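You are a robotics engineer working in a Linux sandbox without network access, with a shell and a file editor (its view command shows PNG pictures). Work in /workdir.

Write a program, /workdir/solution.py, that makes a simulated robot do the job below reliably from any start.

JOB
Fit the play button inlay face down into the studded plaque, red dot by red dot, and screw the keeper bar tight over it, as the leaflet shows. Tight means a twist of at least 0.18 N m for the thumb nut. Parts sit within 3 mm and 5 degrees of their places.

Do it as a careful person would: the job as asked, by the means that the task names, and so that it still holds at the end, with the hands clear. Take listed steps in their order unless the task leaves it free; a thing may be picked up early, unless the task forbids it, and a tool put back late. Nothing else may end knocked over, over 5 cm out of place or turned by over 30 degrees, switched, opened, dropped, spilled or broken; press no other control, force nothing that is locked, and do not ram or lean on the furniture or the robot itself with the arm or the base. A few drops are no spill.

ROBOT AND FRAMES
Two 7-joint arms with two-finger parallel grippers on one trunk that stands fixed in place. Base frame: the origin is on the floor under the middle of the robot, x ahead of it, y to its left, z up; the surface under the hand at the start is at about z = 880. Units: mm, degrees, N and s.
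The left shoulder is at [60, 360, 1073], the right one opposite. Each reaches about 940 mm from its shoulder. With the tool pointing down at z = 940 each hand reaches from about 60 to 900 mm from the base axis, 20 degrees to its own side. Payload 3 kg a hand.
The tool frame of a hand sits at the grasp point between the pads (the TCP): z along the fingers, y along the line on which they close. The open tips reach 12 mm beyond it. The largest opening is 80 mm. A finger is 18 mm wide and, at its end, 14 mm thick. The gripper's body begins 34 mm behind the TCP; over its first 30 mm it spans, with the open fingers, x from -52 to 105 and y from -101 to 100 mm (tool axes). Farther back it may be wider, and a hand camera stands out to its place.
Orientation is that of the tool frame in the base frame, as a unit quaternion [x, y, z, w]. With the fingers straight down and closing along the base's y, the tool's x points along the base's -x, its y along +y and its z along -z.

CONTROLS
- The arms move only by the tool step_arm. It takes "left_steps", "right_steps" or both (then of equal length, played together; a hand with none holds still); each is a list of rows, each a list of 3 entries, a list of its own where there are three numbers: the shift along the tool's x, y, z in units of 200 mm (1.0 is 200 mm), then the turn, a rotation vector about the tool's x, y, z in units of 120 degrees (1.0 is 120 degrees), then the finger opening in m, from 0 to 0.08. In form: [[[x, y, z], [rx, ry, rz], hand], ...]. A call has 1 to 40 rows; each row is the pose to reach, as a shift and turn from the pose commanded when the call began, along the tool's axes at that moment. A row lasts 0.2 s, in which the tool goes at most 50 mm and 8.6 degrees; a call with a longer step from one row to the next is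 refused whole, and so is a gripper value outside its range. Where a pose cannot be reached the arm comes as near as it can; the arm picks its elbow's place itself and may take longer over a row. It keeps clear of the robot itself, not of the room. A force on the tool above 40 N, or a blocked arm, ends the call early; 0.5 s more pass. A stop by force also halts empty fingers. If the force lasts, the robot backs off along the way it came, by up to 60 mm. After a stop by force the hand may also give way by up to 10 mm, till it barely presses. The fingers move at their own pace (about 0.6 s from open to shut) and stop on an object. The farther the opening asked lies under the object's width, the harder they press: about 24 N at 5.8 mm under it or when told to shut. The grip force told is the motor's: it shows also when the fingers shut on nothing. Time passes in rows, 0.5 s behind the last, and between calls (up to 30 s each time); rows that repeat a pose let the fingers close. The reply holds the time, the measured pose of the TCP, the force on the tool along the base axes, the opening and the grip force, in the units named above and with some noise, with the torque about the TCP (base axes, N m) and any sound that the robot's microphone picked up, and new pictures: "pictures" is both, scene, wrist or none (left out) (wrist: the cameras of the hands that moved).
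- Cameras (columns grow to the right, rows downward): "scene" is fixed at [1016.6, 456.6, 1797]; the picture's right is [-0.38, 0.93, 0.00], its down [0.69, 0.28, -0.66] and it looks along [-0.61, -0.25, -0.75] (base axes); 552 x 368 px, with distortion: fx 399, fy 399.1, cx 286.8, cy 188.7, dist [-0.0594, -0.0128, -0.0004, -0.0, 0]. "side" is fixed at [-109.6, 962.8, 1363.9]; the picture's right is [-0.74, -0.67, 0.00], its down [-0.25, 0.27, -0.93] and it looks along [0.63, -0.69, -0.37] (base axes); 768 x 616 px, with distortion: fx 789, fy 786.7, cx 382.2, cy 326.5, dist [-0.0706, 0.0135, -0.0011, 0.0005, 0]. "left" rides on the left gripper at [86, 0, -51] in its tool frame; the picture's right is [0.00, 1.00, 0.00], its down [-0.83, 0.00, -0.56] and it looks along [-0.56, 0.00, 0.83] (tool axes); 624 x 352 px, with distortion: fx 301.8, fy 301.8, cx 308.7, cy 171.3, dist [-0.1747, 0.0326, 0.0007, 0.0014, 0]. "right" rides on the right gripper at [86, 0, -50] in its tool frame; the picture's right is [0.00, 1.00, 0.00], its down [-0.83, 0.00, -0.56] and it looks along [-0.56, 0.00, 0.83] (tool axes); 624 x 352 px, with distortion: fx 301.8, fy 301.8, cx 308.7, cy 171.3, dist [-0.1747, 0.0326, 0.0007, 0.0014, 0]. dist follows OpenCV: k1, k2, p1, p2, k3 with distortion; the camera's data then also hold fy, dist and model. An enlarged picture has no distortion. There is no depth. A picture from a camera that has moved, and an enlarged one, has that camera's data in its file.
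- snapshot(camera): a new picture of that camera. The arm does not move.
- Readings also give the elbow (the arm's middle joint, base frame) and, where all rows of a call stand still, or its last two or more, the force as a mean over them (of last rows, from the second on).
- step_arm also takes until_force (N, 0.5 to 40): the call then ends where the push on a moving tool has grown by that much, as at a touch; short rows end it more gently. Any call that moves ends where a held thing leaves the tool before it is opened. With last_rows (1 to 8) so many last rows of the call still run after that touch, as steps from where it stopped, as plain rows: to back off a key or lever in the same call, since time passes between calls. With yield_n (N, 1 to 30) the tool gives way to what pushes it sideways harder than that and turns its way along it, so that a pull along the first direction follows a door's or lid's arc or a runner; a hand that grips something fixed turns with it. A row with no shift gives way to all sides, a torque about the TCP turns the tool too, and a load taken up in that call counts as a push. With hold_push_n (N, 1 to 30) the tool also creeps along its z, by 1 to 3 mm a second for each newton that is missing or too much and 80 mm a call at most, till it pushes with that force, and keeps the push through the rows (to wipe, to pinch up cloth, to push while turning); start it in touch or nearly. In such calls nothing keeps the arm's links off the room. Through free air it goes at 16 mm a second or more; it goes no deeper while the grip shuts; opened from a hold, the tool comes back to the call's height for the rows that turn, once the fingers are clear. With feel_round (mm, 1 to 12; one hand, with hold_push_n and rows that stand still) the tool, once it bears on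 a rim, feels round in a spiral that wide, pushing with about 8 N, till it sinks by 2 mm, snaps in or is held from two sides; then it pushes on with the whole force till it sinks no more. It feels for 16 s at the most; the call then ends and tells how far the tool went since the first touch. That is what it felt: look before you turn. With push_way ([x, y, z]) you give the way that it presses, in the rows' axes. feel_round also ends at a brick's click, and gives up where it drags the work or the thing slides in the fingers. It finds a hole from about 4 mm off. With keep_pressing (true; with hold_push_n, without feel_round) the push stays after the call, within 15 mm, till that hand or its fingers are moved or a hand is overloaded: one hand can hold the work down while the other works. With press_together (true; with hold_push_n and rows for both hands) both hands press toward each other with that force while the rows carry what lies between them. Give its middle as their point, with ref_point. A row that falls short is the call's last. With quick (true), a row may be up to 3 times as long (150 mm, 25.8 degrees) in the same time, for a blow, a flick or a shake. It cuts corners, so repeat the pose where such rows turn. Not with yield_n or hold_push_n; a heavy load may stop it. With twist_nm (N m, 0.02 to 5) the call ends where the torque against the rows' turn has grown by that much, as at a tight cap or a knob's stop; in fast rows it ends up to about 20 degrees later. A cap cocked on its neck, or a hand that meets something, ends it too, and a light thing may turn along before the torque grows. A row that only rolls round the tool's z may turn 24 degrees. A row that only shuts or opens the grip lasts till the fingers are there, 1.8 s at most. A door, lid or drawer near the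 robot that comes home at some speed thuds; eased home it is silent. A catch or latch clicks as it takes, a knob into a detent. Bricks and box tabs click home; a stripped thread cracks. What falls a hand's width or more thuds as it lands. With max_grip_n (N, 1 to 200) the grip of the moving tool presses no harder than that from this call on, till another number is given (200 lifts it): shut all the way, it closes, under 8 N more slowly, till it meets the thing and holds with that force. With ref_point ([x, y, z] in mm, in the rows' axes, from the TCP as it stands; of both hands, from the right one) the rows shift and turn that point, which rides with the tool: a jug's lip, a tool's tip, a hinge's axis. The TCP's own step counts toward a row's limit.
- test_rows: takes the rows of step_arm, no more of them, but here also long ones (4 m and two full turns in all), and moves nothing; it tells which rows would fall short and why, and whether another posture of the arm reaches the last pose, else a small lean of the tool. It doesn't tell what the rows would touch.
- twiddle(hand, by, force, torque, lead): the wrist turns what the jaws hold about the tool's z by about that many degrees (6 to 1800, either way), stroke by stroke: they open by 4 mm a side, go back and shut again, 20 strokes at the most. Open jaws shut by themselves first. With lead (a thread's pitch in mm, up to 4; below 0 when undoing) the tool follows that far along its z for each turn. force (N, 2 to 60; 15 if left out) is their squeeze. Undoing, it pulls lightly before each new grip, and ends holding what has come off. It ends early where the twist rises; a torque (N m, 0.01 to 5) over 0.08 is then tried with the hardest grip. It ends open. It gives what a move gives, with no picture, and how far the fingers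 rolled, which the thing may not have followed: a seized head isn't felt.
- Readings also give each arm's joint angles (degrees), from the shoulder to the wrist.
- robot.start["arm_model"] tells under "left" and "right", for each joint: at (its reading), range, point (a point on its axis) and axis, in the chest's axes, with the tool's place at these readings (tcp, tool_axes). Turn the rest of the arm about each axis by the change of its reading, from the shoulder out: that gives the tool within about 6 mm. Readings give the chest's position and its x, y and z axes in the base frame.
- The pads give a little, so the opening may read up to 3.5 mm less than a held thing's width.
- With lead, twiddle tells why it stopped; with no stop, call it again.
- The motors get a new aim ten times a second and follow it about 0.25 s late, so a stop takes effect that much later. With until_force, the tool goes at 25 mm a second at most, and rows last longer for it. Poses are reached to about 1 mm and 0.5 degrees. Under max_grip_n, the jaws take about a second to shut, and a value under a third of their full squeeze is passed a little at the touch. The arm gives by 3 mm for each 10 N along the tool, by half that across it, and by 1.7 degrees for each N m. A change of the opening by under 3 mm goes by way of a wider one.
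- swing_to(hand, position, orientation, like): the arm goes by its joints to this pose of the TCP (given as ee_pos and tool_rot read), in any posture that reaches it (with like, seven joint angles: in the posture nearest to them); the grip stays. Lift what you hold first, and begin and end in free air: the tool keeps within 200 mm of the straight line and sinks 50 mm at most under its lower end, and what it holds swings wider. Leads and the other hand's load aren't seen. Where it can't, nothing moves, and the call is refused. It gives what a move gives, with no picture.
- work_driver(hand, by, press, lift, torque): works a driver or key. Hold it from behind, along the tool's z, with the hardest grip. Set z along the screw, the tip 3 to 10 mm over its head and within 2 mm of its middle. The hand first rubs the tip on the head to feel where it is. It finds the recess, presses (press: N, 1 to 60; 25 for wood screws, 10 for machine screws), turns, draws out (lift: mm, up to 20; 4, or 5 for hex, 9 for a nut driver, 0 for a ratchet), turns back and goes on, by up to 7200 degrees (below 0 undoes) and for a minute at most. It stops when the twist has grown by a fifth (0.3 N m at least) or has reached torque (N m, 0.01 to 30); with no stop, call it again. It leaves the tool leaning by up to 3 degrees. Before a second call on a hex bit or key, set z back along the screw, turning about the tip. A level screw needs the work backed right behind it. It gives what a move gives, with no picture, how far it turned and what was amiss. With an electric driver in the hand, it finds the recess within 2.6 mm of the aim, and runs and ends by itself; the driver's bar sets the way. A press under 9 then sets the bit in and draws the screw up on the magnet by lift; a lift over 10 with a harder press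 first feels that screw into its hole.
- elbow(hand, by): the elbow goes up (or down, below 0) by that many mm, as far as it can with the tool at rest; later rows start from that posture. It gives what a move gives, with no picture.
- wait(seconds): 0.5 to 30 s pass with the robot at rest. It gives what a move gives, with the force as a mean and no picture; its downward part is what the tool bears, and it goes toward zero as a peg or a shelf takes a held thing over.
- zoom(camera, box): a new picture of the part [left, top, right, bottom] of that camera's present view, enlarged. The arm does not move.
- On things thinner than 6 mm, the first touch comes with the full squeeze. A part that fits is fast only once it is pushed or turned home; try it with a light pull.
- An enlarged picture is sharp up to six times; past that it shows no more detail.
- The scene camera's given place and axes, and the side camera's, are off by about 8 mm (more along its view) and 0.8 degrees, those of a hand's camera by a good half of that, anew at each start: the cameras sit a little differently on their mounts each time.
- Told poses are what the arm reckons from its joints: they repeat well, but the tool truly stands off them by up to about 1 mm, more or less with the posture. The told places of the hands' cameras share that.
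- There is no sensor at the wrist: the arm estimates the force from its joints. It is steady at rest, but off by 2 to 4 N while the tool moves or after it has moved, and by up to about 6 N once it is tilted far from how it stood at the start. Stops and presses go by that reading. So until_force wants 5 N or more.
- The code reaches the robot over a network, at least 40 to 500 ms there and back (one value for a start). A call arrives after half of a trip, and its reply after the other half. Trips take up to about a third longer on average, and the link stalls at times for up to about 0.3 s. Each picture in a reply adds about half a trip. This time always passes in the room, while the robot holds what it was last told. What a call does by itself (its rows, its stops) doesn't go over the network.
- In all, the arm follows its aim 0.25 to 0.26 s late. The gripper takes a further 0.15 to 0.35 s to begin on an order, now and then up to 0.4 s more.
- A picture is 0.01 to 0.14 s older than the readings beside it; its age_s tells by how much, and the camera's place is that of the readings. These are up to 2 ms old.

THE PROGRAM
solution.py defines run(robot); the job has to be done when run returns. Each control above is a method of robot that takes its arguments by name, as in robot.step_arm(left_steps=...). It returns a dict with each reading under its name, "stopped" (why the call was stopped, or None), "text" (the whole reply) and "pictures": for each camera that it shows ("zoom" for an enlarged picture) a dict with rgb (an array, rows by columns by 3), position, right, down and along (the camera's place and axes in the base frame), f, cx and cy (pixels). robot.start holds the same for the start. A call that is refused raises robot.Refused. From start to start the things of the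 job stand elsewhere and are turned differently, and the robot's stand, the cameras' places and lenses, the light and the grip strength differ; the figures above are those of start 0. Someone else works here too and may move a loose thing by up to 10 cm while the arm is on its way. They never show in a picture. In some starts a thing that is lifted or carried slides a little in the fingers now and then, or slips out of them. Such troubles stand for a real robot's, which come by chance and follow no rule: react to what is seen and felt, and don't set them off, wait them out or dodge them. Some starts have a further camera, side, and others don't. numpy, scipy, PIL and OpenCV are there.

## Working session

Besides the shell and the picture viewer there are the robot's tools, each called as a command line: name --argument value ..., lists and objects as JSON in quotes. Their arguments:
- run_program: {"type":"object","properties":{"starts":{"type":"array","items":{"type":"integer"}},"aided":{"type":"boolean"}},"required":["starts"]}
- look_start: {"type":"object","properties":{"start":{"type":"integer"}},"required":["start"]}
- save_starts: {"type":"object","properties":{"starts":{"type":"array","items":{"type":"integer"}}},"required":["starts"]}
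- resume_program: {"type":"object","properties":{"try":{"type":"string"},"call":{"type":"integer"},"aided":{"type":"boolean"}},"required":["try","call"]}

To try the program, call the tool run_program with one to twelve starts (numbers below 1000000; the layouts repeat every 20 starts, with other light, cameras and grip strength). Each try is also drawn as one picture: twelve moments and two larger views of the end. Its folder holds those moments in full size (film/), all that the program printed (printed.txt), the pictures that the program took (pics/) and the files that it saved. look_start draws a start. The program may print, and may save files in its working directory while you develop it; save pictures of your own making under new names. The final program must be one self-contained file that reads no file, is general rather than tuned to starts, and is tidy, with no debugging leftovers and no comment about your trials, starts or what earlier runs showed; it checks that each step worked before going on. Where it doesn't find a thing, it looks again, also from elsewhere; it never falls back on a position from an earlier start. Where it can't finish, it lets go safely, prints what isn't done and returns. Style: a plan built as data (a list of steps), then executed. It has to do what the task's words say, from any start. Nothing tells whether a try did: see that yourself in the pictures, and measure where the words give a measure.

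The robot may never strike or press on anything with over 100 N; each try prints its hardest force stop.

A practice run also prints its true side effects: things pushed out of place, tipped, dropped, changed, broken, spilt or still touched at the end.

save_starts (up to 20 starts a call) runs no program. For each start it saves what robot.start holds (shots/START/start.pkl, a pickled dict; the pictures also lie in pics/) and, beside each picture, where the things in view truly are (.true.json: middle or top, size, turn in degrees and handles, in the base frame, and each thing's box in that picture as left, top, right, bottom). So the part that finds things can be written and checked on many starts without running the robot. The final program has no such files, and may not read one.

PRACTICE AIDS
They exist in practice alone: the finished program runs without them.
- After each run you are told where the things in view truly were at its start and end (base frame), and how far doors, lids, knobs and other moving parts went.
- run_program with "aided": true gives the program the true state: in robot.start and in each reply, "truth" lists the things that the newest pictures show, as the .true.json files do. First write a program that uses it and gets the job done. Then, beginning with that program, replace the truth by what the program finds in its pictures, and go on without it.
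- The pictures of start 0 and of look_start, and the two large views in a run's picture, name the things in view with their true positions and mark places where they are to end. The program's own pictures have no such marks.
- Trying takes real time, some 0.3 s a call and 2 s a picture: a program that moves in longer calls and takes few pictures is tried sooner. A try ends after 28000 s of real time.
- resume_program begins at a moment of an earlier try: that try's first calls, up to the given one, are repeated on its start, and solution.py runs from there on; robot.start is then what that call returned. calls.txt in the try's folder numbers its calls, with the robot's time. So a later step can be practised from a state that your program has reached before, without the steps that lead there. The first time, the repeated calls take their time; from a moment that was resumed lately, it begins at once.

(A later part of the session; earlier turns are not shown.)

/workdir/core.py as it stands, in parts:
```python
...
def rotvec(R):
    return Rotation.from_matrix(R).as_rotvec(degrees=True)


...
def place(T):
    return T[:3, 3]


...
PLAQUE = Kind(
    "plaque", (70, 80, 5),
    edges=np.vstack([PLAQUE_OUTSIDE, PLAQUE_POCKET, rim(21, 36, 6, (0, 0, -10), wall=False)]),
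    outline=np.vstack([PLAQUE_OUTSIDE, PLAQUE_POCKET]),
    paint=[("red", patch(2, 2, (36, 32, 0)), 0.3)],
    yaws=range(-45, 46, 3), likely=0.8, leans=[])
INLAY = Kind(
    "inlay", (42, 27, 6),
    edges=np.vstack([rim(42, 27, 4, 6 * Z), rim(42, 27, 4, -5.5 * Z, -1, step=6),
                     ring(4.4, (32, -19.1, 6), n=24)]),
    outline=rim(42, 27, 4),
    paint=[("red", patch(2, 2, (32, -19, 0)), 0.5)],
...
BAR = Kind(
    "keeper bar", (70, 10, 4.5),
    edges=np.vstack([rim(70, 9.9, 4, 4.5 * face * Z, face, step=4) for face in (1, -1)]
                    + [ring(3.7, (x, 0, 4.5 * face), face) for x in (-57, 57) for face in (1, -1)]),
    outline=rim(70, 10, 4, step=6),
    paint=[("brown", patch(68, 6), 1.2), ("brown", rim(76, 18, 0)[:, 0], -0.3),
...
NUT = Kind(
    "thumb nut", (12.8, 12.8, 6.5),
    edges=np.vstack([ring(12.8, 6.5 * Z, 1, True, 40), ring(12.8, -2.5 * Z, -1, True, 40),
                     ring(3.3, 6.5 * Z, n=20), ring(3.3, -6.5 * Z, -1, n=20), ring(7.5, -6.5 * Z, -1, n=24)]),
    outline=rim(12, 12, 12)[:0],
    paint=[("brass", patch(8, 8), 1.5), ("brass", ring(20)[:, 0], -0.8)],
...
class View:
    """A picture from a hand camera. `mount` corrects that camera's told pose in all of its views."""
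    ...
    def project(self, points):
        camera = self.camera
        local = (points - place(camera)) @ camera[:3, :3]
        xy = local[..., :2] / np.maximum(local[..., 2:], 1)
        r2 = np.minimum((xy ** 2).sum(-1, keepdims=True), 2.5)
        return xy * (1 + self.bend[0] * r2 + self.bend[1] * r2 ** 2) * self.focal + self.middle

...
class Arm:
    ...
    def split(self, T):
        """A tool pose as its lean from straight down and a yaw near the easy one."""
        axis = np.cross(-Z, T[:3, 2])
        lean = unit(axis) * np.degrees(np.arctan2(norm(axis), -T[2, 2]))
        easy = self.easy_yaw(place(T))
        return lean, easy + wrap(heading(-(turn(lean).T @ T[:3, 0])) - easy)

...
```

```bash
cd /workdir && ./L runs/012_start4 | grep -E "take>fingers|screw>roll" | awk '{print $2, $(NF>0?0:0)}' | grep -oE "^\S+|op [0-9.]+ [0-9.]+" | paste - - | awk '{printf "%s:%s/%s  ", substr($1,length($1)-3), $3,$4; if(NR%10==0) print ""}' | head -14; ls runs/012_start4/film; for s in 0 1 11 14; do echo $s; ./L runs/012_start$s | grep -E "TRUE|gap>measure_seat" | grep -B1 "gap>measure_seat" | grep TRUE | grep -oE "\('nut', \[[^]]*93[0-9].0\], [-0-9.]+" | tr -d "('" | tr '\n' ' ' | sed 's/nut, //g; s/\.0//g'; echo; done
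```

```text
gers:53.2/42.3  gers:19.0/43.1  gers:25.0/43.1  gers:25.0/43.0  gers:24.6/42.9  roll:24.1/43.1  roll:34.1/0.1  gers:24.4/42.6  roll:24.1/43.1  roll:35.0/0.0  
gers:24.7/42.9  roll:24.1/43.0  roll:34.1/0.1  gers:24.7/42.9  roll:24.1/42.9  roll:34.1/0.0  gers:24.7/43.3  roll:24.1/42.7  roll:34.1/0.1  gers:24.7/43.2  
roll:24.2/43.0  roll:34.1/0.0  gers:24.8/42.9  roll:24.8/43.0  gers:24.1/42.8  gers:25.0/43.2  roll:25.0/42.9  roll:34.8/0.1  gers:24.8/43.2  roll:24.8/42.8  
roll:34.8/0.1  gers:24.1/43.1  roll:24.1/42.7  roll:35.0/0.1  gers:24.4/43.3  roll:24.1/43.2  roll:35.1/0.0  gers:24.7/43.1  roll:24.4/43.0  roll:34.5/0.1  
gers:25.0/43.3  roll:25.0/43.0  roll:34.8/0.1  gers:24.8/43.4  roll:24.7/43.1  roll:34.7/0.0  gers:24.1/42.7  roll:24.1/42.8  roll:35.0/0.1  gers:24.4/42.6  
roll:24.1/43.0  roll:35.0/0.0  gers:24.8/43.1  roll:24.2/43.2  roll:35.1/0.0  gers:24.4/42.8  roll:24.4/42.4  roll:34.1/0.2  gers:24.4/43.1  roll:24.4/43.3  
roll:34.5/0.1  gers:24.4/43.1  roll:24.4/42.3  roll:34.5/0.1  gers:24.6/43.1  roll:25.0/42.8  roll:34.7/0.0  gers:24.4/42.6  roll:24.3/42.3  roll:34.2/0.1  
gers:24.6/43.3  roll:24.7/42.8  roll:34.5/0.1  gers:24.6/42.5  roll:24.4/43.1  gers:24.4/43.3  roll:24.3/43.0  roll:34.3/0.1  gers:24.1/43.2  roll:24.4/43.3  
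roll:34.5/0.1  gers:24.6/42.1  roll:24.1/43.3  roll:34.1/0.1  gers:24.6/43.3  roll:24.1/43.1  roll:34.1/0.1  gers:24.4/43.4  roll:24.7/43.0  roll:34.7/0.1  
gers:24.8/42.1  roll:24.1/43.3  roll:35.0/0.0  gers:24.7/43.1  roll:24.8/43.1  roll:34.8/0.1  gers:25.0/43.1  roll:24.1/43.7  roll:35.0/0.0  gers:24.6/43.2  
roll:24.7/42.5  roll:34.7/0.0  gers:24.8/42.7  roll:24.1/43.0  roll:35.0/0.2  gers:25.0/43.5  roll:25.0/42.9  roll:34.8/0.0  gers:24.8/43.0  roll:24.1/42.9  
gers:25.0/42.5  roll:24.8/43.0  roll:34.8/0.0  gers:24.6/42.7  roll:25.0/43.7  roll:34.8/0.0  gers:24.8/42.9  roll:25.0/43.6  roll:34.8/0.0  gers:25.0/42.7  
roll:25.0/43.0  roll:34.8/0.1  gers:25.0/42.5  roll:25.0/42.7  roll:34.8/0.1  gers:25.0/42.8  roll:24.2/42.9  roll:35.0/0.0  gers:24.8/42.7  roll:24.1/43.2  
roll:34.1/0.1  gers:24.6/43.1  roll:24.2/42.8  roll:34.2/0.1  gers:24.6/42.7  roll:24.4/43.1  roll:34.5/0.1  gers:24.7/42.9  roll:25.0/43.1  roll:34.8/0.0  
00_0s.png
01_54s.png
02_96s.png
03_166s.png
04_263s.png
05_363s.png
06_559s.png
07_726s.png
08_894s.png
09_1102s.png
10_1286s.png
11_1511s.png
0
[579, -37, 937], -145 [579, -38, 932], -50 [579, -38, 932], -50 [579, 76, 937], 19 [579, -38, 932], -50 [579, 76, 931], -120 [579, -38, 932], -50 [580, 76, 931], -123 [579, -38, 932], -50 [580, 76, 931], -126 [579, -38, 932], -50 [580, 76, 931], -126 [579, -38, 931], -145 [581, 76, 931], -126 [579, -38, 931], -145 [580, 76, 931], -126 [579, -38, 931], -145 [581, 76, 931], -126 [579, -38, 931], -145 [581, 76, 931], -126 [579, -38, 931], -145 [581, 76, 931], -126 [579, -39, 931], -145 [581, 75, 931], -126 
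1
[530, -38, 937], -9 [531, -37, 933], 115 [531, 76, 937], -92 [531, -38, 933], 115 [531, 77, 931], 111 [529, -37, 933], 114 [531, 77, 931], 105 [530, -37, 933], 114 [531, 78, 931], 104 [531, -36, 933], 115 [531, 78, 931], 104 [531, -36, 933], 115 [531, 77, 931], 105 [530, -37, 931], -9 [531, 77, 931], 105 [530, -37, 931], -9 [531, 78, 931], 105 [531, -36, 931], -8 
11
[529, -87, 937], 162 [529, -87, 932], 158 [530, 26, 937], 53 [529, -88, 932], 158 [531, 26, 931], -85 [530, -88, 932], 158 [530, 27, 931], -85 [531, -87, 932], 159 [530, 27, 931], -85 [531, -87, 932], 159 [531, 27, 931], -86 [529, -87, 931], 162 [531, 27, 931], -86 [529, -87, 931], 162 [531, 26, 931], -86 [529, -88, 931], 162 
14
[680, -87, 937], -52 [681, -86, 933], 55 [681, -86, 933], 55 [681, 28, 937], 59 [679, -87, 933], 54 [680, 27, 931], -93 [679, -87, 933], 54 [681, 27, 931], -99 [680, -88, 933], 54 [682, 26, 931], -102 [680, -88, 933], 54 [682, 26, 931], -104 [680, -88, 933], 54 [682, 26, 931], -105 [680, -88, 933], 54 [682, 26, 931], -105 [680, -88, 931], -52 [681, 26, 931], -104 [680, -88, 931], -53 [682, 26, 931], -105 [680, -88, 931], -53 [682, 26, 931], -105 [680, -88, 931], -53 [682, 26, 931], -105 [680, -88, 931], -54 [683, 26, 931], -105 [680, -89, 931], -54 [683, 25, 931], -105 [681, -88, 931], -53 [682, 26, 931], -104 [681, -89, 931], -53 [683, 25, 931], -104 [681, -89, 931], -54 [683, 25, 931], -105 
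```

View /workdir/runs/012_start4/film.png

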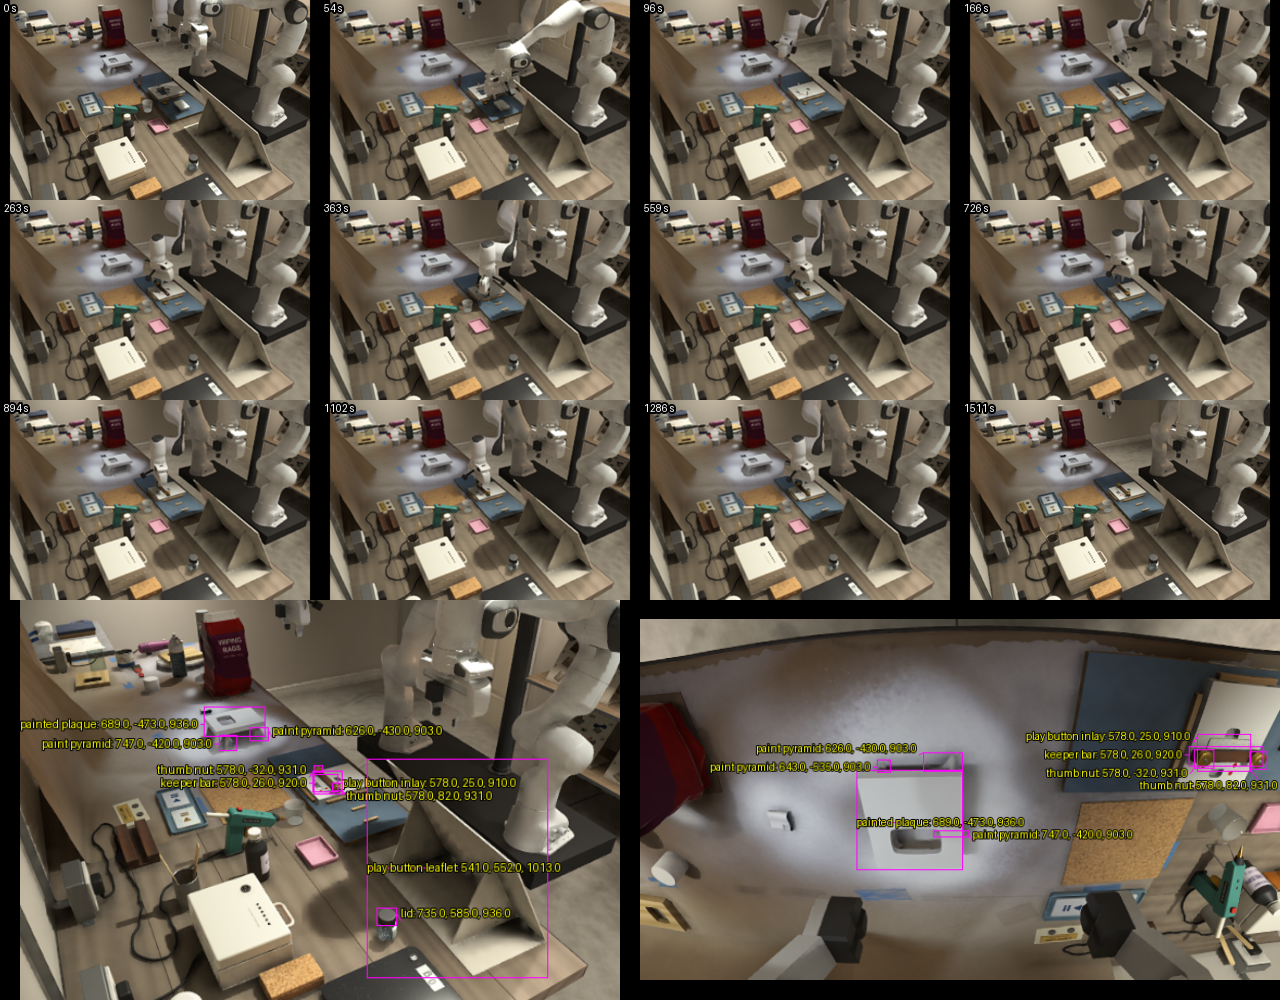

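```bash
cd /workdir && cat > LL <<'E'
#!/bin/bash
# LL run from_time to_time : compact log between robot times
./L $1 | awk -v a=$2 -v b=$3 '/^[0-9]+ /{t=$4} t>=a && t<=b' | sed -E "s/\('lay', \[[^]]*910.0\][^)]*\), //; s/\('bar', \[[^]]*92[01].0\][^)]*\), //; s/\.0([],)])/\1/g; s/ F \[[^,]*, [^,]*, ([^]]*)\] Tz [^ ]*/ Fz \1/; s/ j7 -?[0-9]+//; s/thumb //; s/ lag .*//" | awk '/TRUE/{if($0==p)next; p=$0}1' | cut -c1-200
E
chmod +x LL; ./LL runs/012_start1 195 262; echo ------; ./LL runs/012_start11 196 330
```

```text
119 pick>tr r 201.0 [498.3, -167.4, 973.6] yaw -68 tl 0 Fz -0.4 op 38.0 0.0 
120 pick>tr r 202.0 [498.8, -167.6, 971.8] yaw -75 tl 0 Fz 0.6 op 38.0 0.1 
121 pick>feel r 204.6 [498.9, -167.5, 926.4] yaw -75 tl 0 Fz 1 op 38.0 0.1 
   TRUE [('nut', [625, -231, 890], 174, 39), ('nut', [498, -167, 901], -173, 0)]
   FIT27 c122 pick>confirm nut [ 499.4 -166.4  901.6] yaw 135.1 tilt 0.5 q 0.86 s 42
123 pick>settle>move r 205.9 [498.9, -167.6, 926.5] yaw -75 tl 0 Fz 0.4 op 38.0 0.1 
124 pick>settle>move r 206.9 [498.9, -166.2, 926.4] yaw -75 tl 0 Fz 0.1 op 38.0 0.1 
125 pick>feel r 209.1 [499, -166, 911.4] yaw -75 tl 0 Fz 0.5 op 38.0 0.1 
   FIT28 c126 pick>confirm nut [ 499.5 -166.5  901.5] yaw 135.1 tilt 0.5 q 0.85 s 42
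127 pick>take>fingers r 210.9 [499.2, -166, 911.5] yaw -75 tl 0 Fz 0.4 op 24.9 24.8 
128 pick>move r 212.0 [498.9, -166, 922.8] yaw -75 tl 0 Fz -0.8 op 24.9 25.0 
129 pick>tr r 213.2 [498.5, -166, 971.9] yaw -75 tl 0 Fz -1.5 op 24.9 25.1 
   TRUE [('nut', [625, -231, 890], 174, 39), ('nut', [499, -167, 962], -173, 0)]
   FIT29 c130 measure_load nut [ 499.  -166.5  962. ] yaw -74.7 tilt 0.7 q 0.42 s 9
   FIT30 c130 measure_load nut [ 501.2 -174.7  956.4] yaw -74.7 tilt 4.1 q 0.43 s 10
## the nut is not seen clearly in the fingers; trying again
131 let_go>set_down>tr r 218.8 [450.5, 19.3, 971.4] yaw 90 tl 0 Fz 0.3 op 24.9 24.4 
132 let_go>set_down>tr r 219.6 [450.6, 19.1, 971.2] yaw 90 tl 0 Fz 0.2 op 24.9 25.4 
133 let_go>set_down>move r 221.0 [450.7, 19, 941.4] yaw 90 tl 0 Fz 0.7 op 24.9 25.5 
134 let_go>set_down>feel r 223.1 [450.9, 19, 930.3] yaw 90 tl 0 Fz 1.5 op 24.9 25.0 ["ST 8  FORCE
135 let_go>set_down>fingers r 224.2 [450.9, 19, 930.2] yaw 90 tl 0 Fz 1.4 op 38.9 0.1 
136 let_go>set_down>tr r 225.2 [450.3, 19.6, 972.1] yaw 90 tl 0 Fz 0.7 op 38.9 0.0 
137 find>inspect>tr r 226.6 [451.7, 68.5, 1021] yaw 90 tl 16 Fz 0.3 op 38.9 0.0 
   TRUE [('nut', [625, -231, 890], 174, 39), ('nut', [451, 20, 920], -8, 0)]
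   scan nut [(1.21, [454, 20], 0)]
139 find>inspect>tr r 228.1 [453.1, 23.4, 1032.2] yaw 90 tl 8 Fz 0.6 op 38.9 0.2 
   scan nut [(1.21, [454, 24], 0)]
   FIT31 c140 find>inspect nut [452.1  20.5 919.9] yaw 0.0 tilt 1.1 q 0.85 s 78
   FIT32 c140 find>inspect nut [452.1  20.6 923.7] yaw 0.0 tilt 179.3 q 0.51 s 52
141 pick>tr r 231.6 [451, 20.3, 971.8] yaw 90 tl 0 Fz 0.8 op 38.0 0.1 
142 pick>feel r 233.5 [450.8, 19.8, 944.7] yaw 90 tl 0 Fz 0.6 op 38.0 0.0 
   FIT33 c143 pick>confirm nut [451.7  20.9 920. ] yaw 0.0 tilt 1.0 q 0.80 s 38
144 pick>settle>move r 234.9 [450.8, 19.8, 944.8] yaw 90 tl 0 Fz 1 op 38.0 0.1 
145 pick>settle>move r 235.9 [451.7, 20.6, 944.6] yaw 90 tl 0 Fz 0.7 op 38.0 0.1 
146 pick>feel r 238.1 [451.1, 20.6, 929.8] yaw 90 tl 0 Fz 1.4 op 38.0 0.1 
   FIT34 c147 pick>confirm nut [451.9  20.6 920. ] yaw 0.0 tilt 0.9 q 0.81 s 38
148 pick>take>fingers r 239.7 [451.2, 20.6, 929.7] yaw 90 tl 0 Fz 1.4 op 24.9 24.8 
149 pick>move r 240.9 [452.1, 21, 941.1] yaw 90 tl 0 Fz -1.2 op 24.9 24.9 
150 pick>tr r 242.0 [451.2, 21.4, 971.5] yaw 90 tl 0 Fz -1.9 op 24.9 24.6 
   TRUE [('nut', [625, -231, 890], 174, 39), ('nut', [451, 21, 962], -8, 0)]
   FIT35 c151 measure_load nut [451.8  22.8 961.2] yaw 90.1 tilt 0.6 q 0.68 s 27
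152 insert>tr r 244.2 [530.5, -39.2, 971.6] yaw 90 tl 1 Fz 0.1 op 24.9 25.2 
   TRUE [('nut', [625, -231, 890], 174, 39), ('nut', [530, -40, 962], -8, 1)]
   FIT36 c153 insert>measure_load nut [531.4 -38.5 961.5] yaw 90.2 tilt 0.2 q 0.74 s 32
   TRUE [('nut', [625, -231, 890], 174, 39), ('nut', [530, -39, 963], -8, 1)]
   FIT37 c154 insert>measure_plaque plaque [532.3  21.1 913.8] yaw -0.2 tilt 0.0 q 0.90 s 41
155 insert>settle>move r 246.1 [530.4, -37, 961.5] yaw 90 tl 1 Fz 0 op 24.9 24.8 
156 insert>feel r 249.3 [530.5, -37.1, 946.7] yaw 90 tl 1 Fz 2.6 op 24.9 25.3 ["ST 13  FORCE
157 insert>fingers r 250.8 [530.5, -37.1, 946.7] yaw 90 tl 1 Fz 2.5 op 34.9 0.1 
158 insert>tr r 251.7 [530.4, -37.5, 971.4] yaw 90 tl 1 Fz -0.7 op 34.9 0.1 
   TRUE [('nut', [625, -231, 890], 174, 39), ('nut', [530, -38, 937], -9, 0)]
   FIT38 c159 measure_plaque plaque [532.   20.1 913.8] yaw -0.2 tilt 0.0 q 0.91 s 42
   FIT39 c160 measure_seat nut [531.5 -36.9 936.6] yaw -0.2 tilt 0.6 q 0.80 s 38
## done: put a nut on the right stud
161 run_down>gap>tr r 253.3 [531.4, -36.6, 971.8] yaw 90 tl 0 Fz 0.1 op 34.9 0.0 
   FIT40 c162 run_down>gap>measure_plaque plaque [532.2  20.2 913.9] yaw -0.3 tilt 0.0 q 0.92 s 49
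   FIT41 c163 run_down>gap>measure_seat nut [531.8 -36.9 936.8] yaw -0.3 tilt 0.5 q 0.81 s 39
164 run_down>screw>tr r 257.9 [531.4, -37.3, 970.9] yaw -150 tl 0 Fz 0.7 op 34.9 0.0 
165 run_down>screw>settle>move r 258.9 [531.5, -37.2, 962] yaw -150 tl 0 Fz 1.5 op 34.9 0.0 
166 run_down>screw>feel r 260.4 [531.6, -37.2, 946.1] yaw -150 tl 0 Fz 0.4 op 34.9 0.0 
167 run_down>screw>take>fingers r 261.6 [531.8, -37.4, 946.2] yaw -150 tl 0 Fz 0.6 op 24.3 25.4 
------
112 find>inspect>tr r 196.5 [553.9, -315, 1013.5] yaw 90 tl 8 Fz -0.4 op 32.2 0.1 
   TRUE [('nut', [486, -307, 886], -126, 0), ('nut', [556, -320, 886], 108, 180)]
   scan nut [(1.24, [556, -327], 0)]
   FIT26 c113 find>inspect nut [ 554.7 -319.4  886.5] yaw -45.1 tilt 178.8 q 0.82 s 99
   FIT27 c113 find>inspect nut [ 554.7 -319.2  882.4] yaw -45.1 tilt 1.7 q 0.65 s 56
114 pick>tr r 203.2 [554.5, -318.2, 977] yaw -68 tl 1 Fz -1.8 op 37.4 0.1 
115 pick>tr r 204.7 [555.3, -319.1, 971.7] yaw -90 tl 0 Fz 0 op 37.4 0.1 
116 pick>feel r 208.0 [555, -318.9, 910.8] yaw -90 tl 0 Fz -1 op 37.4 0.0 
   FIT28 c117 pick>confirm nut [ 555.1 -320.1  886.8] yaw -45.1 tilt 179.3 q 0.81 s 51
118 pick>settle>move r 209.7 [555.4, -319.9, 911.1] yaw -90 tl 0 Fz -0.8 op 37.4 0.0 
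119 pick>feel r 211.9 [555.5, -319.5, 895.6] yaw -90 tl 0 Fz -0.4 op 37.4 0.1 
   FIT29 c120 pick>confirm nut [ 555.  -319.9  886.9] yaw -45.1 tilt 179.6 q 0.82 s 52
121 pick>take>fingers r 213.8 [555.4, -319.5, 895.7] yaw -90 tl 0 Fz -0.1 op 24.9 24.4 
122 pick>move r 215.0 [555.2, -319.5, 907.6] yaw -90 tl 0 Fz -1.3 op 24.9 24.7 
123 pick>tr r 216.5 [554.9, -319.8, 971.8] yaw -90 tl 0 Fz -1.3 op 0.0 18.3 
## the nut left the fingers; trying again
124 let_go>fingers r 217.8 [554.9, -319.8, 971.9] yaw -90 tl 0 Fz -1.2 op 9.9 0.0 
125 let_go r 218.7 [554.9, -319.8, 971.9] yaw -90 tl 0 Fz -1.1 op 9.9 0.0 
126 find>survey>tr r 222.4 [553.3, -159.4, 1198.1] yaw 0 tl 20 Fz -1.2 op 9.9 0.1 
   TRUE [('nut', [486, -307, 886], -126, 0), ('nut', [555, -320, 886], 111, 180)]
   scan nut [(1.15, [552, -315], 0), (1.12, [486, -303], 0), (0.38, [642, -33], 0)]
128 find>inspect>tr r 225.6 [577, -270.8, 1001.9] yaw 60 tl 16 Fz -0.3 op 9.9 0.1 
   scan nut [(1.16, [554, -321], 0)]
130 find>inspect>tr r 227.4 [556.8, -315.8, 1013.8] yaw 60 tl 8 Fz -0.6 op 9.9 0.1 
   scan nut [(1.38, [550, -327], 0)]
   FIT30 c131 find>inspect nut [ 554.  -319.7  886.7] yaw -180.0 tilt 179.6 q 0.79 s 93
   FIT31 c131 find>inspect nut [ 554.1 -319.5  882.4] yaw 180.0 tilt 1.2 q 0.67 s 55
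132 pick>tr r 233.6 [554.5, -319.3, 972.5] yaw -90 tl 0 Fz 0 op 38.0 0.0 
133 pick>feel r 237.0 [554.8, -319.1, 910.9] yaw -90 tl 0 Fz -0.5 op 38.0 0.1 
   FIT32 c134 pick>confirm nut [ 554.2 -320.6  886.8] yaw -180.0 tilt 179.9 q 0.86 s 56
135 pick>settle>move r 238.6 [554.9, -320.4, 910.9] yaw -90 tl 0 Fz -0.4 op 38.0 0.1 
136 pick>feel r 240.7 [554.9, -320.2, 895.6] yaw -90 tl 0 Fz -0.3 op 38.0 0.1 
   FIT33 c137 pick>confirm nut [ 554.4 -320.6  887. ] yaw -180.0 tilt 179.8 q 0.83 s 53
138 pick>take>fingers r 242.6 [554.9, -320.2, 895.7] yaw -90 tl 0 Fz -0.2 op 24.9 25.3 
139 pick>move r 243.8 [554.6, -320.3, 907.9] yaw -90 tl 0 Fz -1.4 op 0.0 19.7 
## the nut left the fingers; trying again
140 let_go>fingers r 245.1 [554.6, -320.3, 907.9] yaw -90 tl 0 Fz -1.4 op 9.9 0.1 
141 let_go r 247.4 [554.3, -320.1, 971.8] yaw -90 tl 0 Fz -0.3 op 9.9 0.1 
142 find>survey>tr r 251.1 [552.7, -158.9, 1198.1] yaw 0 tl 20 Fz -1.7 op 9.9 0.0 
   TRUE [('nut', [486, -307, 886], -126, 0), ('nut', [556, -320, 886], 112, 180)]
   scan nut [(1.15, [552, -315], 0), (1.12, [486, -301], 0), (0.39, [642, -33], 0)]
144 find>inspect>tr r 254.4 [577.1, -270.2, 1001.5] yaw 60 tl 16 Fz -0.9 op 9.9 0.1 
   scan nut [(1.16, [554, -321], 0)]
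146 find>inspect>tr r 256.1 [556, -315.7, 1014.1] yaw 60 tl 8 Fz 0.2 op 9.9 0.1 
   scan nut [(1.38, [552, -327], 0)]
   FIT34 c147 find>inspect nut [ 554.7 -319.6  886.1] yaw -179.9 tilt 179.6 q 0.77 s 91
   FIT35 c147 find>inspect nut [ 554.9 -319.4  881.7] yaw -179.9 tilt 1.5 q 0.67 s 53
148 pick>tr r 262.9 [555.7, -318.8, 972.2] yaw -90 tl 0 Fz -2.5 op 38.0 0.0 
149 pick>feel r 266.2 [555.6, -318.7, 910] yaw -90 tl 0 Fz -0.5 op 38.0 0.1 
   FIT36 c150 pick>confirm nut [ 555.1 -321.   886.4] yaw -179.9 tilt 179.9 q 0.85 s 55
151 pick>settle>move r 267.8 [555.8, -319.9, 910.3] yaw -90 tl 0 Fz -0.6 op 38.0 0.1 
152 pick>settle>move r 268.9 [555.1, -321.1, 910.2] yaw -90 tl 0 Fz -0.7 op 38.0 0.2 
153 pick>feel r 271.0 [555.1, -321.3, 895.5] yaw -90 tl 0 Fz 0.5 op 38.0 0.0 
   FIT37 c154 pick>confirm nut [ 555.1 -321.1  886.6] yaw -179.9 tilt 179.7 q 0.81 s 51
155 pick>take>fingers r 272.9 [555.1, -321.2, 895.4] yaw -90 tl 0 Fz 0.3 op 24.9 24.3 
156 pick>move r 274.1 [554.8, -321.2, 907.1] yaw -90 tl 0 Fz -1.3 op 24.9 25.2 
157 pick>tr r 275.6 [554.6, -321.3, 971.9] yaw -90 tl 0 Fz -2.1 op 24.9 25.1 
   TRUE [('nut', [486, -307, 886], -126, 0), ('nut', [555, -320, 963], 112, 180)]
   FIT38 c158 measure_load nut [ 554.  -321.6  963.4] yaw 90.0 tilt 178.6 q 0.79 s 47
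159 turn_over>tr r 279.5 [469, -200.3, 1194] yaw -0 tl 0 Fz -1 op 24.9 25.4 
160 turn_over>move r 282.8 [469.8, -140.2, 1194.7] yaw -0 tl 90 Fz -0.7 op 24.9 24.0 
   TRUE [('nut', [486, -307, 886], -126, 0), ('nut', [469, -131, 1195], 180, 90)]
   FIT39 c161 turn_over>measure_load nut [ 469.2 -131.1 1194.7] yaw 178.8 tilt 90.1 q 0.74 s 44
162 turn_over>move l 288.3 [468.2, 15.8, 1248.5] yaw -47 tl 82 Fz -0.2 op 46.4 0.1 
163 turn_over>move l 290.5 [467.9, -90.7, 1192.8] yaw 162 tl 90 Fz -0.1 op 46.4 0.0 
   TRUE [('nut', [486, -307, 886], -126, 0), ('nut', [468, -132, 1195], 180, 90)]
   FIT40 c164 turn_over>confirm nut [ 468.6 -131.  1194.7] yaw 178.9 tilt 90.2 q 0.69 s 30
165 turn_over>settle>move l 292.2 [466.7, -100.8, 1193.1] yaw 166 tl 90 Fz -0.5 op 46.4 0.0 
166 turn_over>settle>move l 293.3 [468, -101.5, 1192.9] yaw 166 tl 90 Fz 0.8 op 46.4 0.1 
167 turn_over>feel l 295.6 [468.4, -120.8, 1193.6] yaw 162 tl 90 Fz -0.2 op 46.4 0.1 
168 turn_over>take>fingers l 297.3 [468.9, -121.6, 1192.7] yaw 172 tl 90 Fz 0.6 op 24.4 24.5 
169 turn_over>fingers r 298.6 [469.1, -140, 1194.5] yaw -0 tl 90 Fz 0.5 op 45.8 0.1 
170 turn_over>fingers r 299.5 [469, -140, 1194.6] yaw 0 tl 90 Fz 0.4 op 45.8 0.1 
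171 turn_over>move r 300.8 [468.3, -229.8, 1194.4] yaw -0 tl 90 Fz 1.2 op 45.8 0.2 
172 turn_over>move r 304.1 [479.9, -400.2, 1249.8] yaw -0 tl 0 Fz -1.1 op 45.8 0.1 
173 turn_over>move l 307.4 [467.6, -138.7, 1192.7] yaw -90 tl 1 Fz -0.1 op 24.4 24.8 
174 turn_over>tr l 309.9 [469.7, -139.5, 970.1] yaw -90 tl 1 Fz 1.2 op 24.4 25.4 
   TRUE [('nut', [486, -307, 886], -126, 0), ('nut', [470, -141, 962], 162, 1)]
   FIT41 c175 measure_load nut [ 469.5 -140.5  960.6] yaw -89.8 tilt 1.1 q 0.77 s 35
176 insert>tr l 311.8 [531.7, -84.2, 971.1] yaw -90 tl 1 Fz -2.1 op 24.4 24.7 
   TRUE [('nut', [486, -307, 886], -126, 0), ('nut', [531, -85, 963], 162, 1)]
   FIT42 c177 insert>measure_load nut [531.3 -85.4 961.9] yaw -89.5 tilt 0.4 q 0.78 s 35
   TRUE [('nut', [486, -307, 886], -126, 0), ('nut', [531, -86, 963], 162, 1)]
   FIT43 c178 insert>measure_plaque plaque [530.5 -28.9 914. ] yaw 0.4 tilt 0.1 q 0.88 s 70
179 insert>settle>move l 313.9 [532.2, -84.2, 959.4] yaw -90 tl 1 Fz -0.2 op 24.4 25.3 
180 insert>feel l 315.8 [532.4, -84, 956.1] yaw -90 tl 1 Fz 0.2 op 24.4 25.5 ["ST 6  FORCE
181 insert>move l 317.2 [532.3, -84.2, 965.7] yaw -90 tl 1 Fz -2.6 op 24.4 24.4 
182 insert>tr l 318.3 [532.1, -84.1, 971.6] yaw -90 tl 1 Fz -1.8 op 24.4 25.3 
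   TRUE [('nut', [486, -307, 886], -126, 0), ('nut', [532, -86, 963], 162, 1)]
   FIT44 c183 insert>measure_load nut [531.4 -85.2 962.3] yaw -89.6 tilt 0.5 q 0.78 s 34
   FIT45 c184 insert>measure_plaque plaque [530.1 -28.7 914. ] yaw 0.4 tilt 0.1 q 0.85 s 67
185 insert>settle>move l 320.5 [532.1, -84, 960.6] yaw -90 tl 1 Fz 0.9 op 24.4 25.2 
186 insert>feel l 322.5 [532.4, -83.9, 956.1] yaw -90 tl 1 Fz 1.9 op 24.4 25.0 ["ST 7  FORCE
187 insert l 328.5 [529.4, -85.9, 945.8] yaw -90 tl 1 Fz 1.6 op 24.4 25.0 ['the left tool went since the first touch: [-3.1, -2.1, -10.4]', 'ST 3  it sank and bears again, or is held from two sides; t
188 insert>feel l 329.8 [529.4, -85.9, 945.8] yaw -90 tl 1 Fz 6.6 op 24.4 24.9 
```

```bash
cd /workdir && cat > fm.py <<'E'
import sys,cv2,numpy as np
# fm.py cols width run:n ...
cols,W=int(sys.argv[1]),int(sys.argv[2]); ims=[]
for a in sys.argv[3:]:
    r,ns=a.split(':')
    for n in ns.split(','):
        i=cv2.imread(f'runs/{r}/fits/{int(n):03d}.jpg'); i=cv2.resize(i,(W,int(i.shape[0]*W/i.shape[1])),interpolation=cv2.INTER_AREA)
        cv2.putText(i,f'{r[4:]} {n}',(5,18),0,0.6,(255,255,255),2); ims.append(i)
H=max(i.shape[0] for i in ims); ims=[cv2.copyMakeBorder(i,0,H-i.shape[0],0,0,0) for i in ims]
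while len(ims)%cols: ims.append(ims[0]*0)
cv2.imwrite('v/a.png',np.vstack([np.hstack(ims[k:k+cols]) for k in range(0,len(ims),cols)]))
E
for s in 1 4 11 14; do echo $s; grep -B2 "not seen clearly" runs/012_start$s/dbg.txt | grep FIT | cut -c1-140; done; grep -h "measure_load thumb" runs/012_start*/dbg.txt | grep -oE "q [0-9.]+" | sort | tr '\n' ' '
```

```text
1
   FIT29 c130 install>measure_load thumb nut [ 499.  -166.5  962. ] yaw -74.7 tilt 0.7 q 0.42 s 9
   FIT30 c130 install>measure_load thumb nut [ 501.2 -174.7  956.4] yaw -74.7 tilt 4.1 q 0.43 s 10
4
   FIT27 c102 install>measure_load thumb nut [ 433.7 -127.9  965.7] yaw -4.9 tilt 40.1 q 0.23 s -5
   FIT28 c102 install>measure_load thumb nut [ 426.1 -127.2  960.2] yaw -4.8 tilt 41.2 q 0.24 s -3
11
   FIT57 c251 install>insert>measure_load thumb nut [527.9  28.9 962. ] yaw 90.1 tilt 0.5 q 0.44 s 10
   FIT58 c251 install>insert>measure_load thumb nut [527.9  29.3 961.7] yaw 90.1 tilt 1.6 q 0.46 s 12
14
   FIT25 c92 install>insert>measure_load thumb nut [681.9 -86.5 962.1] yaw 90.4 tilt 1.3 q 0.48 s 13
   FIT26 c92 install>insert>measure_load thumb nut [682.  -85.3 961.4] yaw 90.4 tilt 3.0 q 0.49 s 14
   FIT31 c111 install>measure_load thumb nut [601.8 -28.5 961.3] yaw 90.2 tilt 0.2 q 0.44 s 10
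   FIT32 c111 install>measure_load thumb nut [601.8 -28.5 961.3] yaw 90.2 tilt 0.2 q 0.44 s 10
q 0.23 q 0.24 q 0.42 q 0.43 q 0.44 q 0.44 q 0.44 q 0.46 q 0.48 q 0.49 q 0.52 q 0.53 q 0.54 q 0.54 q 0.61 q 0.61 q 0.63 q 0.63 q 0.66 q 0.68 q 0.68 q 0.70 q 0.72 q 0.72 q 0.72 q 0.73 q 0.73 q 0.74 q 0.74 q 0.74 q 0.75 q 0.75 q 0.75 q 0.75 q 0.75 q 0.75 q 0.76 q 0.77 q 0.77 q 0.78 q 0.78 q 0.78 q 0.78 q 0.79 q 0.82 q 0.83 
```

```bash
cd /workdir && python fm.py 3 460 012_start1:29,35,36 012_start4:27 012_start11:57 012_start14:25,31 012_start0:27,28 && python -c "
import cv2;print(cv2.imread('v/a.png').shape)"
```

```text
(774, 1380, 3)
```

View /workdir/v/a.png

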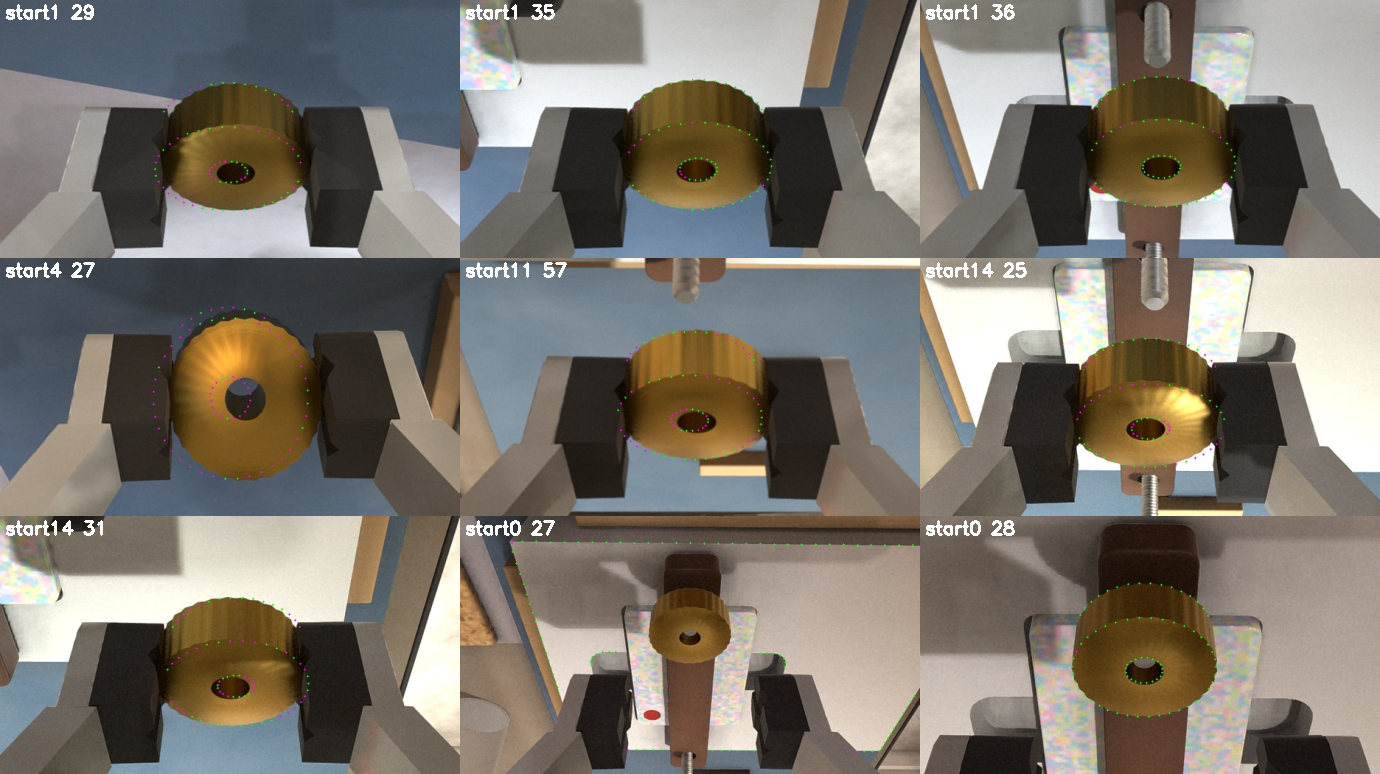

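```bash
cd /workdir && ./LL runs/012_start4 160 235; python fm.py 3 460 012_start4:26,27,17,16,33,34
```

```text
86 find>survey>tr r 162.9 [604.4, -109.4, 1198.9] yaw 0 tl 20 Fz 0.2 op 32.0 0.0 
   TRUE [('nut', [435, -130, 890], -30, 42), ('nut', [625, 125, 901], 58, 0)]
   scan nut [(1.31, [438, -129], 0), (1.22, [626, 131], 0), (0.4, [754, -3], 0)]
88 find>inspect>tr r 165.5 [488.4, -130.8, 1002.4] yaw -0 tl 16 Fz 1.2 op 32.0 0.1 
   scan nut [(1.33, [432, -129], 0)]
90 find>inspect>tr r 167.5 [436.2, -130.8, 1013.7] yaw 0 tl 8 Fz -1.3 op 32.0 0.2 
   scan nut [(1.2, [426, -129], 0)]
   FIT23 c91 find>inspect nut [ 435.7 -128.1  890.1] yaw 179.6 tilt 40.7 q 0.86 s 78
   FIT24 c91 find>inspect nut [ 433.2 -127.9  893.2] yaw 179.6 tilt 140.3 q 0.56 s 49
92 pick>tr r 170.7 [431.8, -128.1, 972.4] yaw -5 tl 0 Fz -0.5 op 38.0 0.0 
93 pick>feel r 173.8 [432.3, -127.9, 920.3] yaw -5 tl 0 Fz 1.7 op 38.0 0.0 
   FIT25 c94 pick>confirm nut [ 436.  -127.6  890.5] yaw 179.6 tilt 40.8 q 0.88 s 35
95 pick>settle>move r 175.6 [432.3, -127.8, 920.5] yaw -5 tl 0 Fz 1.4 op 38.0 0.1 
96 pick>settle>move r 176.7 [431.2, -127.4, 920.5] yaw -5 tl 0 Fz 1.9 op 38.0 0.1 
97 pick>feel r 179.7 [431.6, -127.3, 897.4] yaw -5 tl 0 Fz -0.1 op 38.0 0.1 
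   FIT26 c98 pick>confirm nut [ 435.9 -127.5  890.6] yaw 179.7 tilt 40.8 q 0.87 s 39
99 pick>take>fingers r 181.7 [431.6, -127.2, 897.4] yaw -5 tl 0 Fz 0.5 op 25.0 43.1 
100 pick>move r 183.1 [431.2, -126.9, 910.1] yaw -5 tl 0 Fz -0.5 op 25.0 42.8 
101 pick>tr r 184.6 [430.5, -127.7, 972.2] yaw -5 tl 0 Fz -0.2 op 25.0 42.8 
   TRUE [('nut', [434, -128, 965], -29, 42), ('nut', [625, 125, 901], 58, 0)]
   FIT27 c102 measure_load nut [ 433.7 -127.9  965.7] yaw -4.9 tilt 40.1 q 0.23 s -5
   FIT28 c102 measure_load nut [ 426.1 -127.2  960.2] yaw -4.8 tilt 41.2 q 0.24 s -3
## the nut is not seen clearly in the fingers; trying again
103 let_go>set_down>tr r 189.7 [501.9, 19.2, 972.6] yaw 90 tl 20 Fz 0.3 op 25.0 42.9 
104 let_go>set_down>move r 191.2 [502, 19, 944.8] yaw 90 tl 20 Fz 0.8 op 25.0 42.8 
105 let_go>set_down>feel r 193.9 [502, 19.1, 930.5] yaw 90 tl 20 Fz 0.9 op 25.0 42.8 ["ST 10  FORCE
106 let_go>set_down>fingers r 195.6 [502, 19, 930.4] yaw 90 tl 20 Fz 0 op 39.0 0.1 
107 let_go>set_down>tr r 196.7 [501.1, 19.4, 971.9] yaw 90 tl 20 Fz -1.8 op 39.0 0.0 
108 find>inspect>tr r 198.1 [502.7, 70.5, 1025.2] yaw 90 tl 16 Fz 1.2 op 39.0 0.1 
   TRUE [('nut', [502, 22, 920], 71, 0), ('nut', [625, 125, 901], 58, 0)]
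   scan nut [(1.29, [502, 25], 0)]
110 find>inspect>tr r 200.0 [505, 29.4, 1037.4] yaw 90 tl 8 Fz 1.5 op 39.0 0.1 
   scan nut [(1.26, [504, 25], 0)]
   FIT29 c111 find>inspect nut [502.2  24.7 920. ] yaw -89.9 tilt 0.4 q 0.84 s 76
   FIT30 c111 find>inspect nut [502.3  24.7 923.8] yaw -89.9 tilt 177.8 q 0.51 s 51
112 pick>tr r 203.8 [503.3, 24.3, 972.3] yaw 90 tl 0 Fz -0.1 op 38.0 0.0 
113 pick>feel r 205.9 [503.5, 24.2, 944.3] yaw 90 tl 0 Fz 1 op 38.0 0.0 
   FIT31 c114 pick>confirm nut [501.6  25.  920.2] yaw -89.9 tilt 0.3 q 0.76 s 35
115 pick>settle>move r 207.7 [503.5, 24.2, 944.4] yaw 90 tl 0 Fz 1.4 op 38.0 0.1 
116 pick>settle>move r 208.9 [501.6, 25.3, 944.4] yaw 90 tl 0 Fz -0.4 op 38.0 0.1 
117 pick>feel r 211.0 [501.8, 25.5, 929.2] yaw 90 tl 0 Fz 1.5 op 38.0 0.1 
   FIT32 c118 pick>confirm nut [501.6  25.  920.3] yaw -89.9 tilt 0.3 q 0.76 s 36
119 pick>take>fingers r 212.9 [501.9, 25.5, 929.2] yaw 90 tl 0 Fz 1.1 op 25.0 43.0 
120 pick>move r 214.3 [501.3, 25.1, 941.8] yaw 90 tl 0 Fz -0.2 op 25.0 42.9 
121 pick>tr r 215.6 [501.9, 25.9, 972.5] yaw 90 tl 0 Fz 0.3 op 25.0 43.3 
   TRUE [('nut', [502, 23, 963], 71, 0), ('nut', [625, 125, 901], 58, 0)]
   FIT33 c122 measure_load nut [501.7  25.  963.8] yaw 89.8 tilt 0.3 q 0.75 s 34
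123 insert>tr r 218.0 [582.4, -34.6, 972.7] yaw 90 tl 0 Fz -0.1 op 25.0 42.4 
   TRUE [('nut', [582, -37, 964], 71, 0), ('nut', [625, 125, 901], 58, 0)]
   FIT34 c124 insert>measure_load nut [581.9 -35.2 963.8] yaw 89.8 tilt 0.2 q 0.73 s 32
   FIT35 c125 insert>measure_plaque plaque [580.1  21.8 914.4] yaw 0.3 tilt 0.0 q 0.89 s 48
126 insert>settle>move r 220.5 [581.9, -34.5, 961.4] yaw 90 tl 0 Fz 1.8 op 25.0 42.9 
127 insert>feel r 222.7 [582.2, -34.4, 956.2] yaw 90 tl 0 Fz 0.4 op 25.0 43.1 ["ST 7  FORCE
128 insert>move r 224.2 [581.6, -35.2, 966.5] yaw 90 tl 0 Fz -0.4 op 25.0 43.2 
129 insert>tr r 225.3 [581.7, -35, 972.5] yaw 90 tl 0 Fz 0.1 op 25.0 42.4 
   TRUE [('nut', [582, -38, 964], 72, 0), ('nut', [625, 125, 901], 58, 0)]
   FIT36 c130 insert>measure_load nut [581.3 -35.5 963.8] yaw 90.4 tilt 0.4 q 0.72 s 32
   FIT37 c131 insert>measure_plaque plaque [580.2  22.  914.6] yaw 0.3 tilt 0.0 q 0.88 s 47
132 insert>settle>move r 227.7 [582.2, -34.5, 960.9] yaw 90 tl 1 Fz 0.6 op 25.0 42.9 
133 insert>settle>move r 228.8 [581, -34.9, 960.8] yaw 90 tl 1 Fz -0.5 op 25.0 42.6 
134 insert>feel r 232.2 [580.7, -34.7, 945.9] yaw 90 tl 1 Fz 0.6 op 25.0 43.1 ["ST 13  FORCE
135 insert>fingers r 233.5 [580.7, -34.7, 945.9] yaw 90 tl 1 Fz 0.5 op 34.8 0.0 
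136 insert>tr r 234.6 [580.7, -35, 973] yaw 90 tl 1 Fz 0.4 op 34.8 0.0 
   TRUE [('nut', [581, -38, 937], 72, 0), ('nut', [625, 125, 901], 58, 0)]
   FIT38 c137 measure_plaque plaque [580.3  21.3 914.6] yaw 0.5 tilt 0.0 q 0.88 s 46
   FIT39 c138 measure_seat nut [580.7 -35.7 937.3] yaw 0.5 tilt 0.5 q 0.82 s 39
## done: put a nut on the right stud
```

View /workdir/v/a.png

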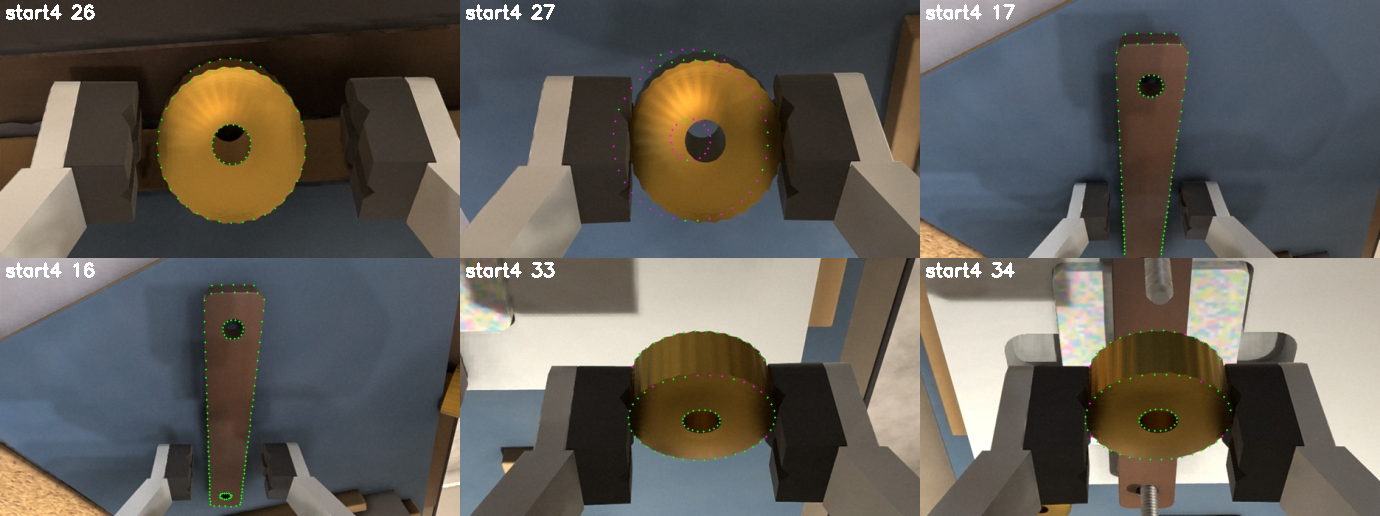

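```bash
cd /workdir && cat > fl.py <<'E'
import pickle,numpy as np,core
from core import *
np.set_printoptions(suppress=True,precision=2,linewidth=200)
def load(run,n):
    vs,name,T,extra,who=pickle.load(open(f'/workdir/runs/{run}/fits/{n:03d}.pkl','rb')); out=[]
    for d in vs:
        v=View.__new__(View); v.__dict__.update(d); v.rgb=v.rgb.astype(np.float32); v.tensors={}; out.append(v)
    return out,name,T,extra,who
KINDS={k.name:k for k in (INLAY,BAR,NUT,PLAQUE)}
E
python - <<'E'
from fl import *
for n in (26,27,33,34):
    vs,name,T,extra,who=load('012_start4',n); v=vs[0]
    print(n,v.size,v.middle,v.focal,'guess',place(extra[0][0]),v.project(place(extra[0][0])),'fit',place(T),v.project(place(T)),'fingers',[v.project(place(b[0])) for b in v.blockers[:4:2]])
for s in (0,1,4,11,14):
  for n in (1,2):
    vs,name,T,extra,who=load(f'012_start{s}',n); print(s,name,place(vs[0].mount),rotvec(vs[0].mount[:3,:3]),place(T))
E
```

```text
26 [624 350] [ 279.8 -155.5] [778.4 778.4] guess [ 435.98 -127.62  890.54] [310.68 179.36] fit [ 435.86 -127.48  890.64] [311.7  179.47] fingers [array([ 96.31, 218.03]), array([529.3 , 215.49])]
27 [624 350] [ 279.1 -172.3] [807.8 807.8] guess [ 434.75 -128.1   965.44] [309.3  174.72] fit [ 433.7  -127.9   965.65] [310.29 171.45] fingers [array([141.23, 214.46]), array([482.82, 212.24])]
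33 [624 350] [ 276.7 -114.3] [763.8 763.8] guess [501.92  25.42 963.58] [322.29 177.19] fit [501.66  24.98 963.75] [324.36 176.28] fingers [array([163.8 , 248.58]), array([488.4 , 248.09])]
34 [624 350] [ 272.7 -114.2] [763.3 763.3] guess [582.16 -35.52 963.95] [318.28 175.17] fit [581.91 -35.19 963.81] [320.   175.78] fingers [array([157.37, 247.44]), array([482.33, 247.  ])]
0 plaque [-1.18 -0.98 -1.2 ] [ 0.34  0.26 -0.18] [579.48  19.18 913.82]
0 plaque [-0.49  3.91 -3.07] [ 0.09 -0.66  0.22] [579.31  19.59 913.68]
1 plaque [-1.02  2.48  3.67] [ 0.08  0.21 -0.04] [531.68  20.31 913.87]
1 plaque [ 1.43  1.92 -4.58] [0.45 0.27 0.14] [530.69  19.83 913.6 ]
4 plaque [-5.83 -1.74 -7.03] [-0.06  0.23  0.05] [581.54  23.17 914.6 ]
4 plaque [-6.23 -1.19 -6.46] [-0.1   0.4   0.06] [582.3   23.81 914.62]
11 plaque [ 0.67 -2.49 -2.15] [-0.38 -0.15 -0.1 ] [528.38 -29.95 914.28]
11 plaque [ -7.27   1.14 -11.3 ] [0.26 0.51 0.06] [529.81 -29.08 913.68]
14 plaque [ 0.28  0.76 -0.49] [ 0.57  0.09 -0.06] [681.25 -30.   913.7 ]
14 plaque [ -3.93   0.08 -11.39] [-0.04 -0.4   0.24] [680.06 -30.8  914.06]
```

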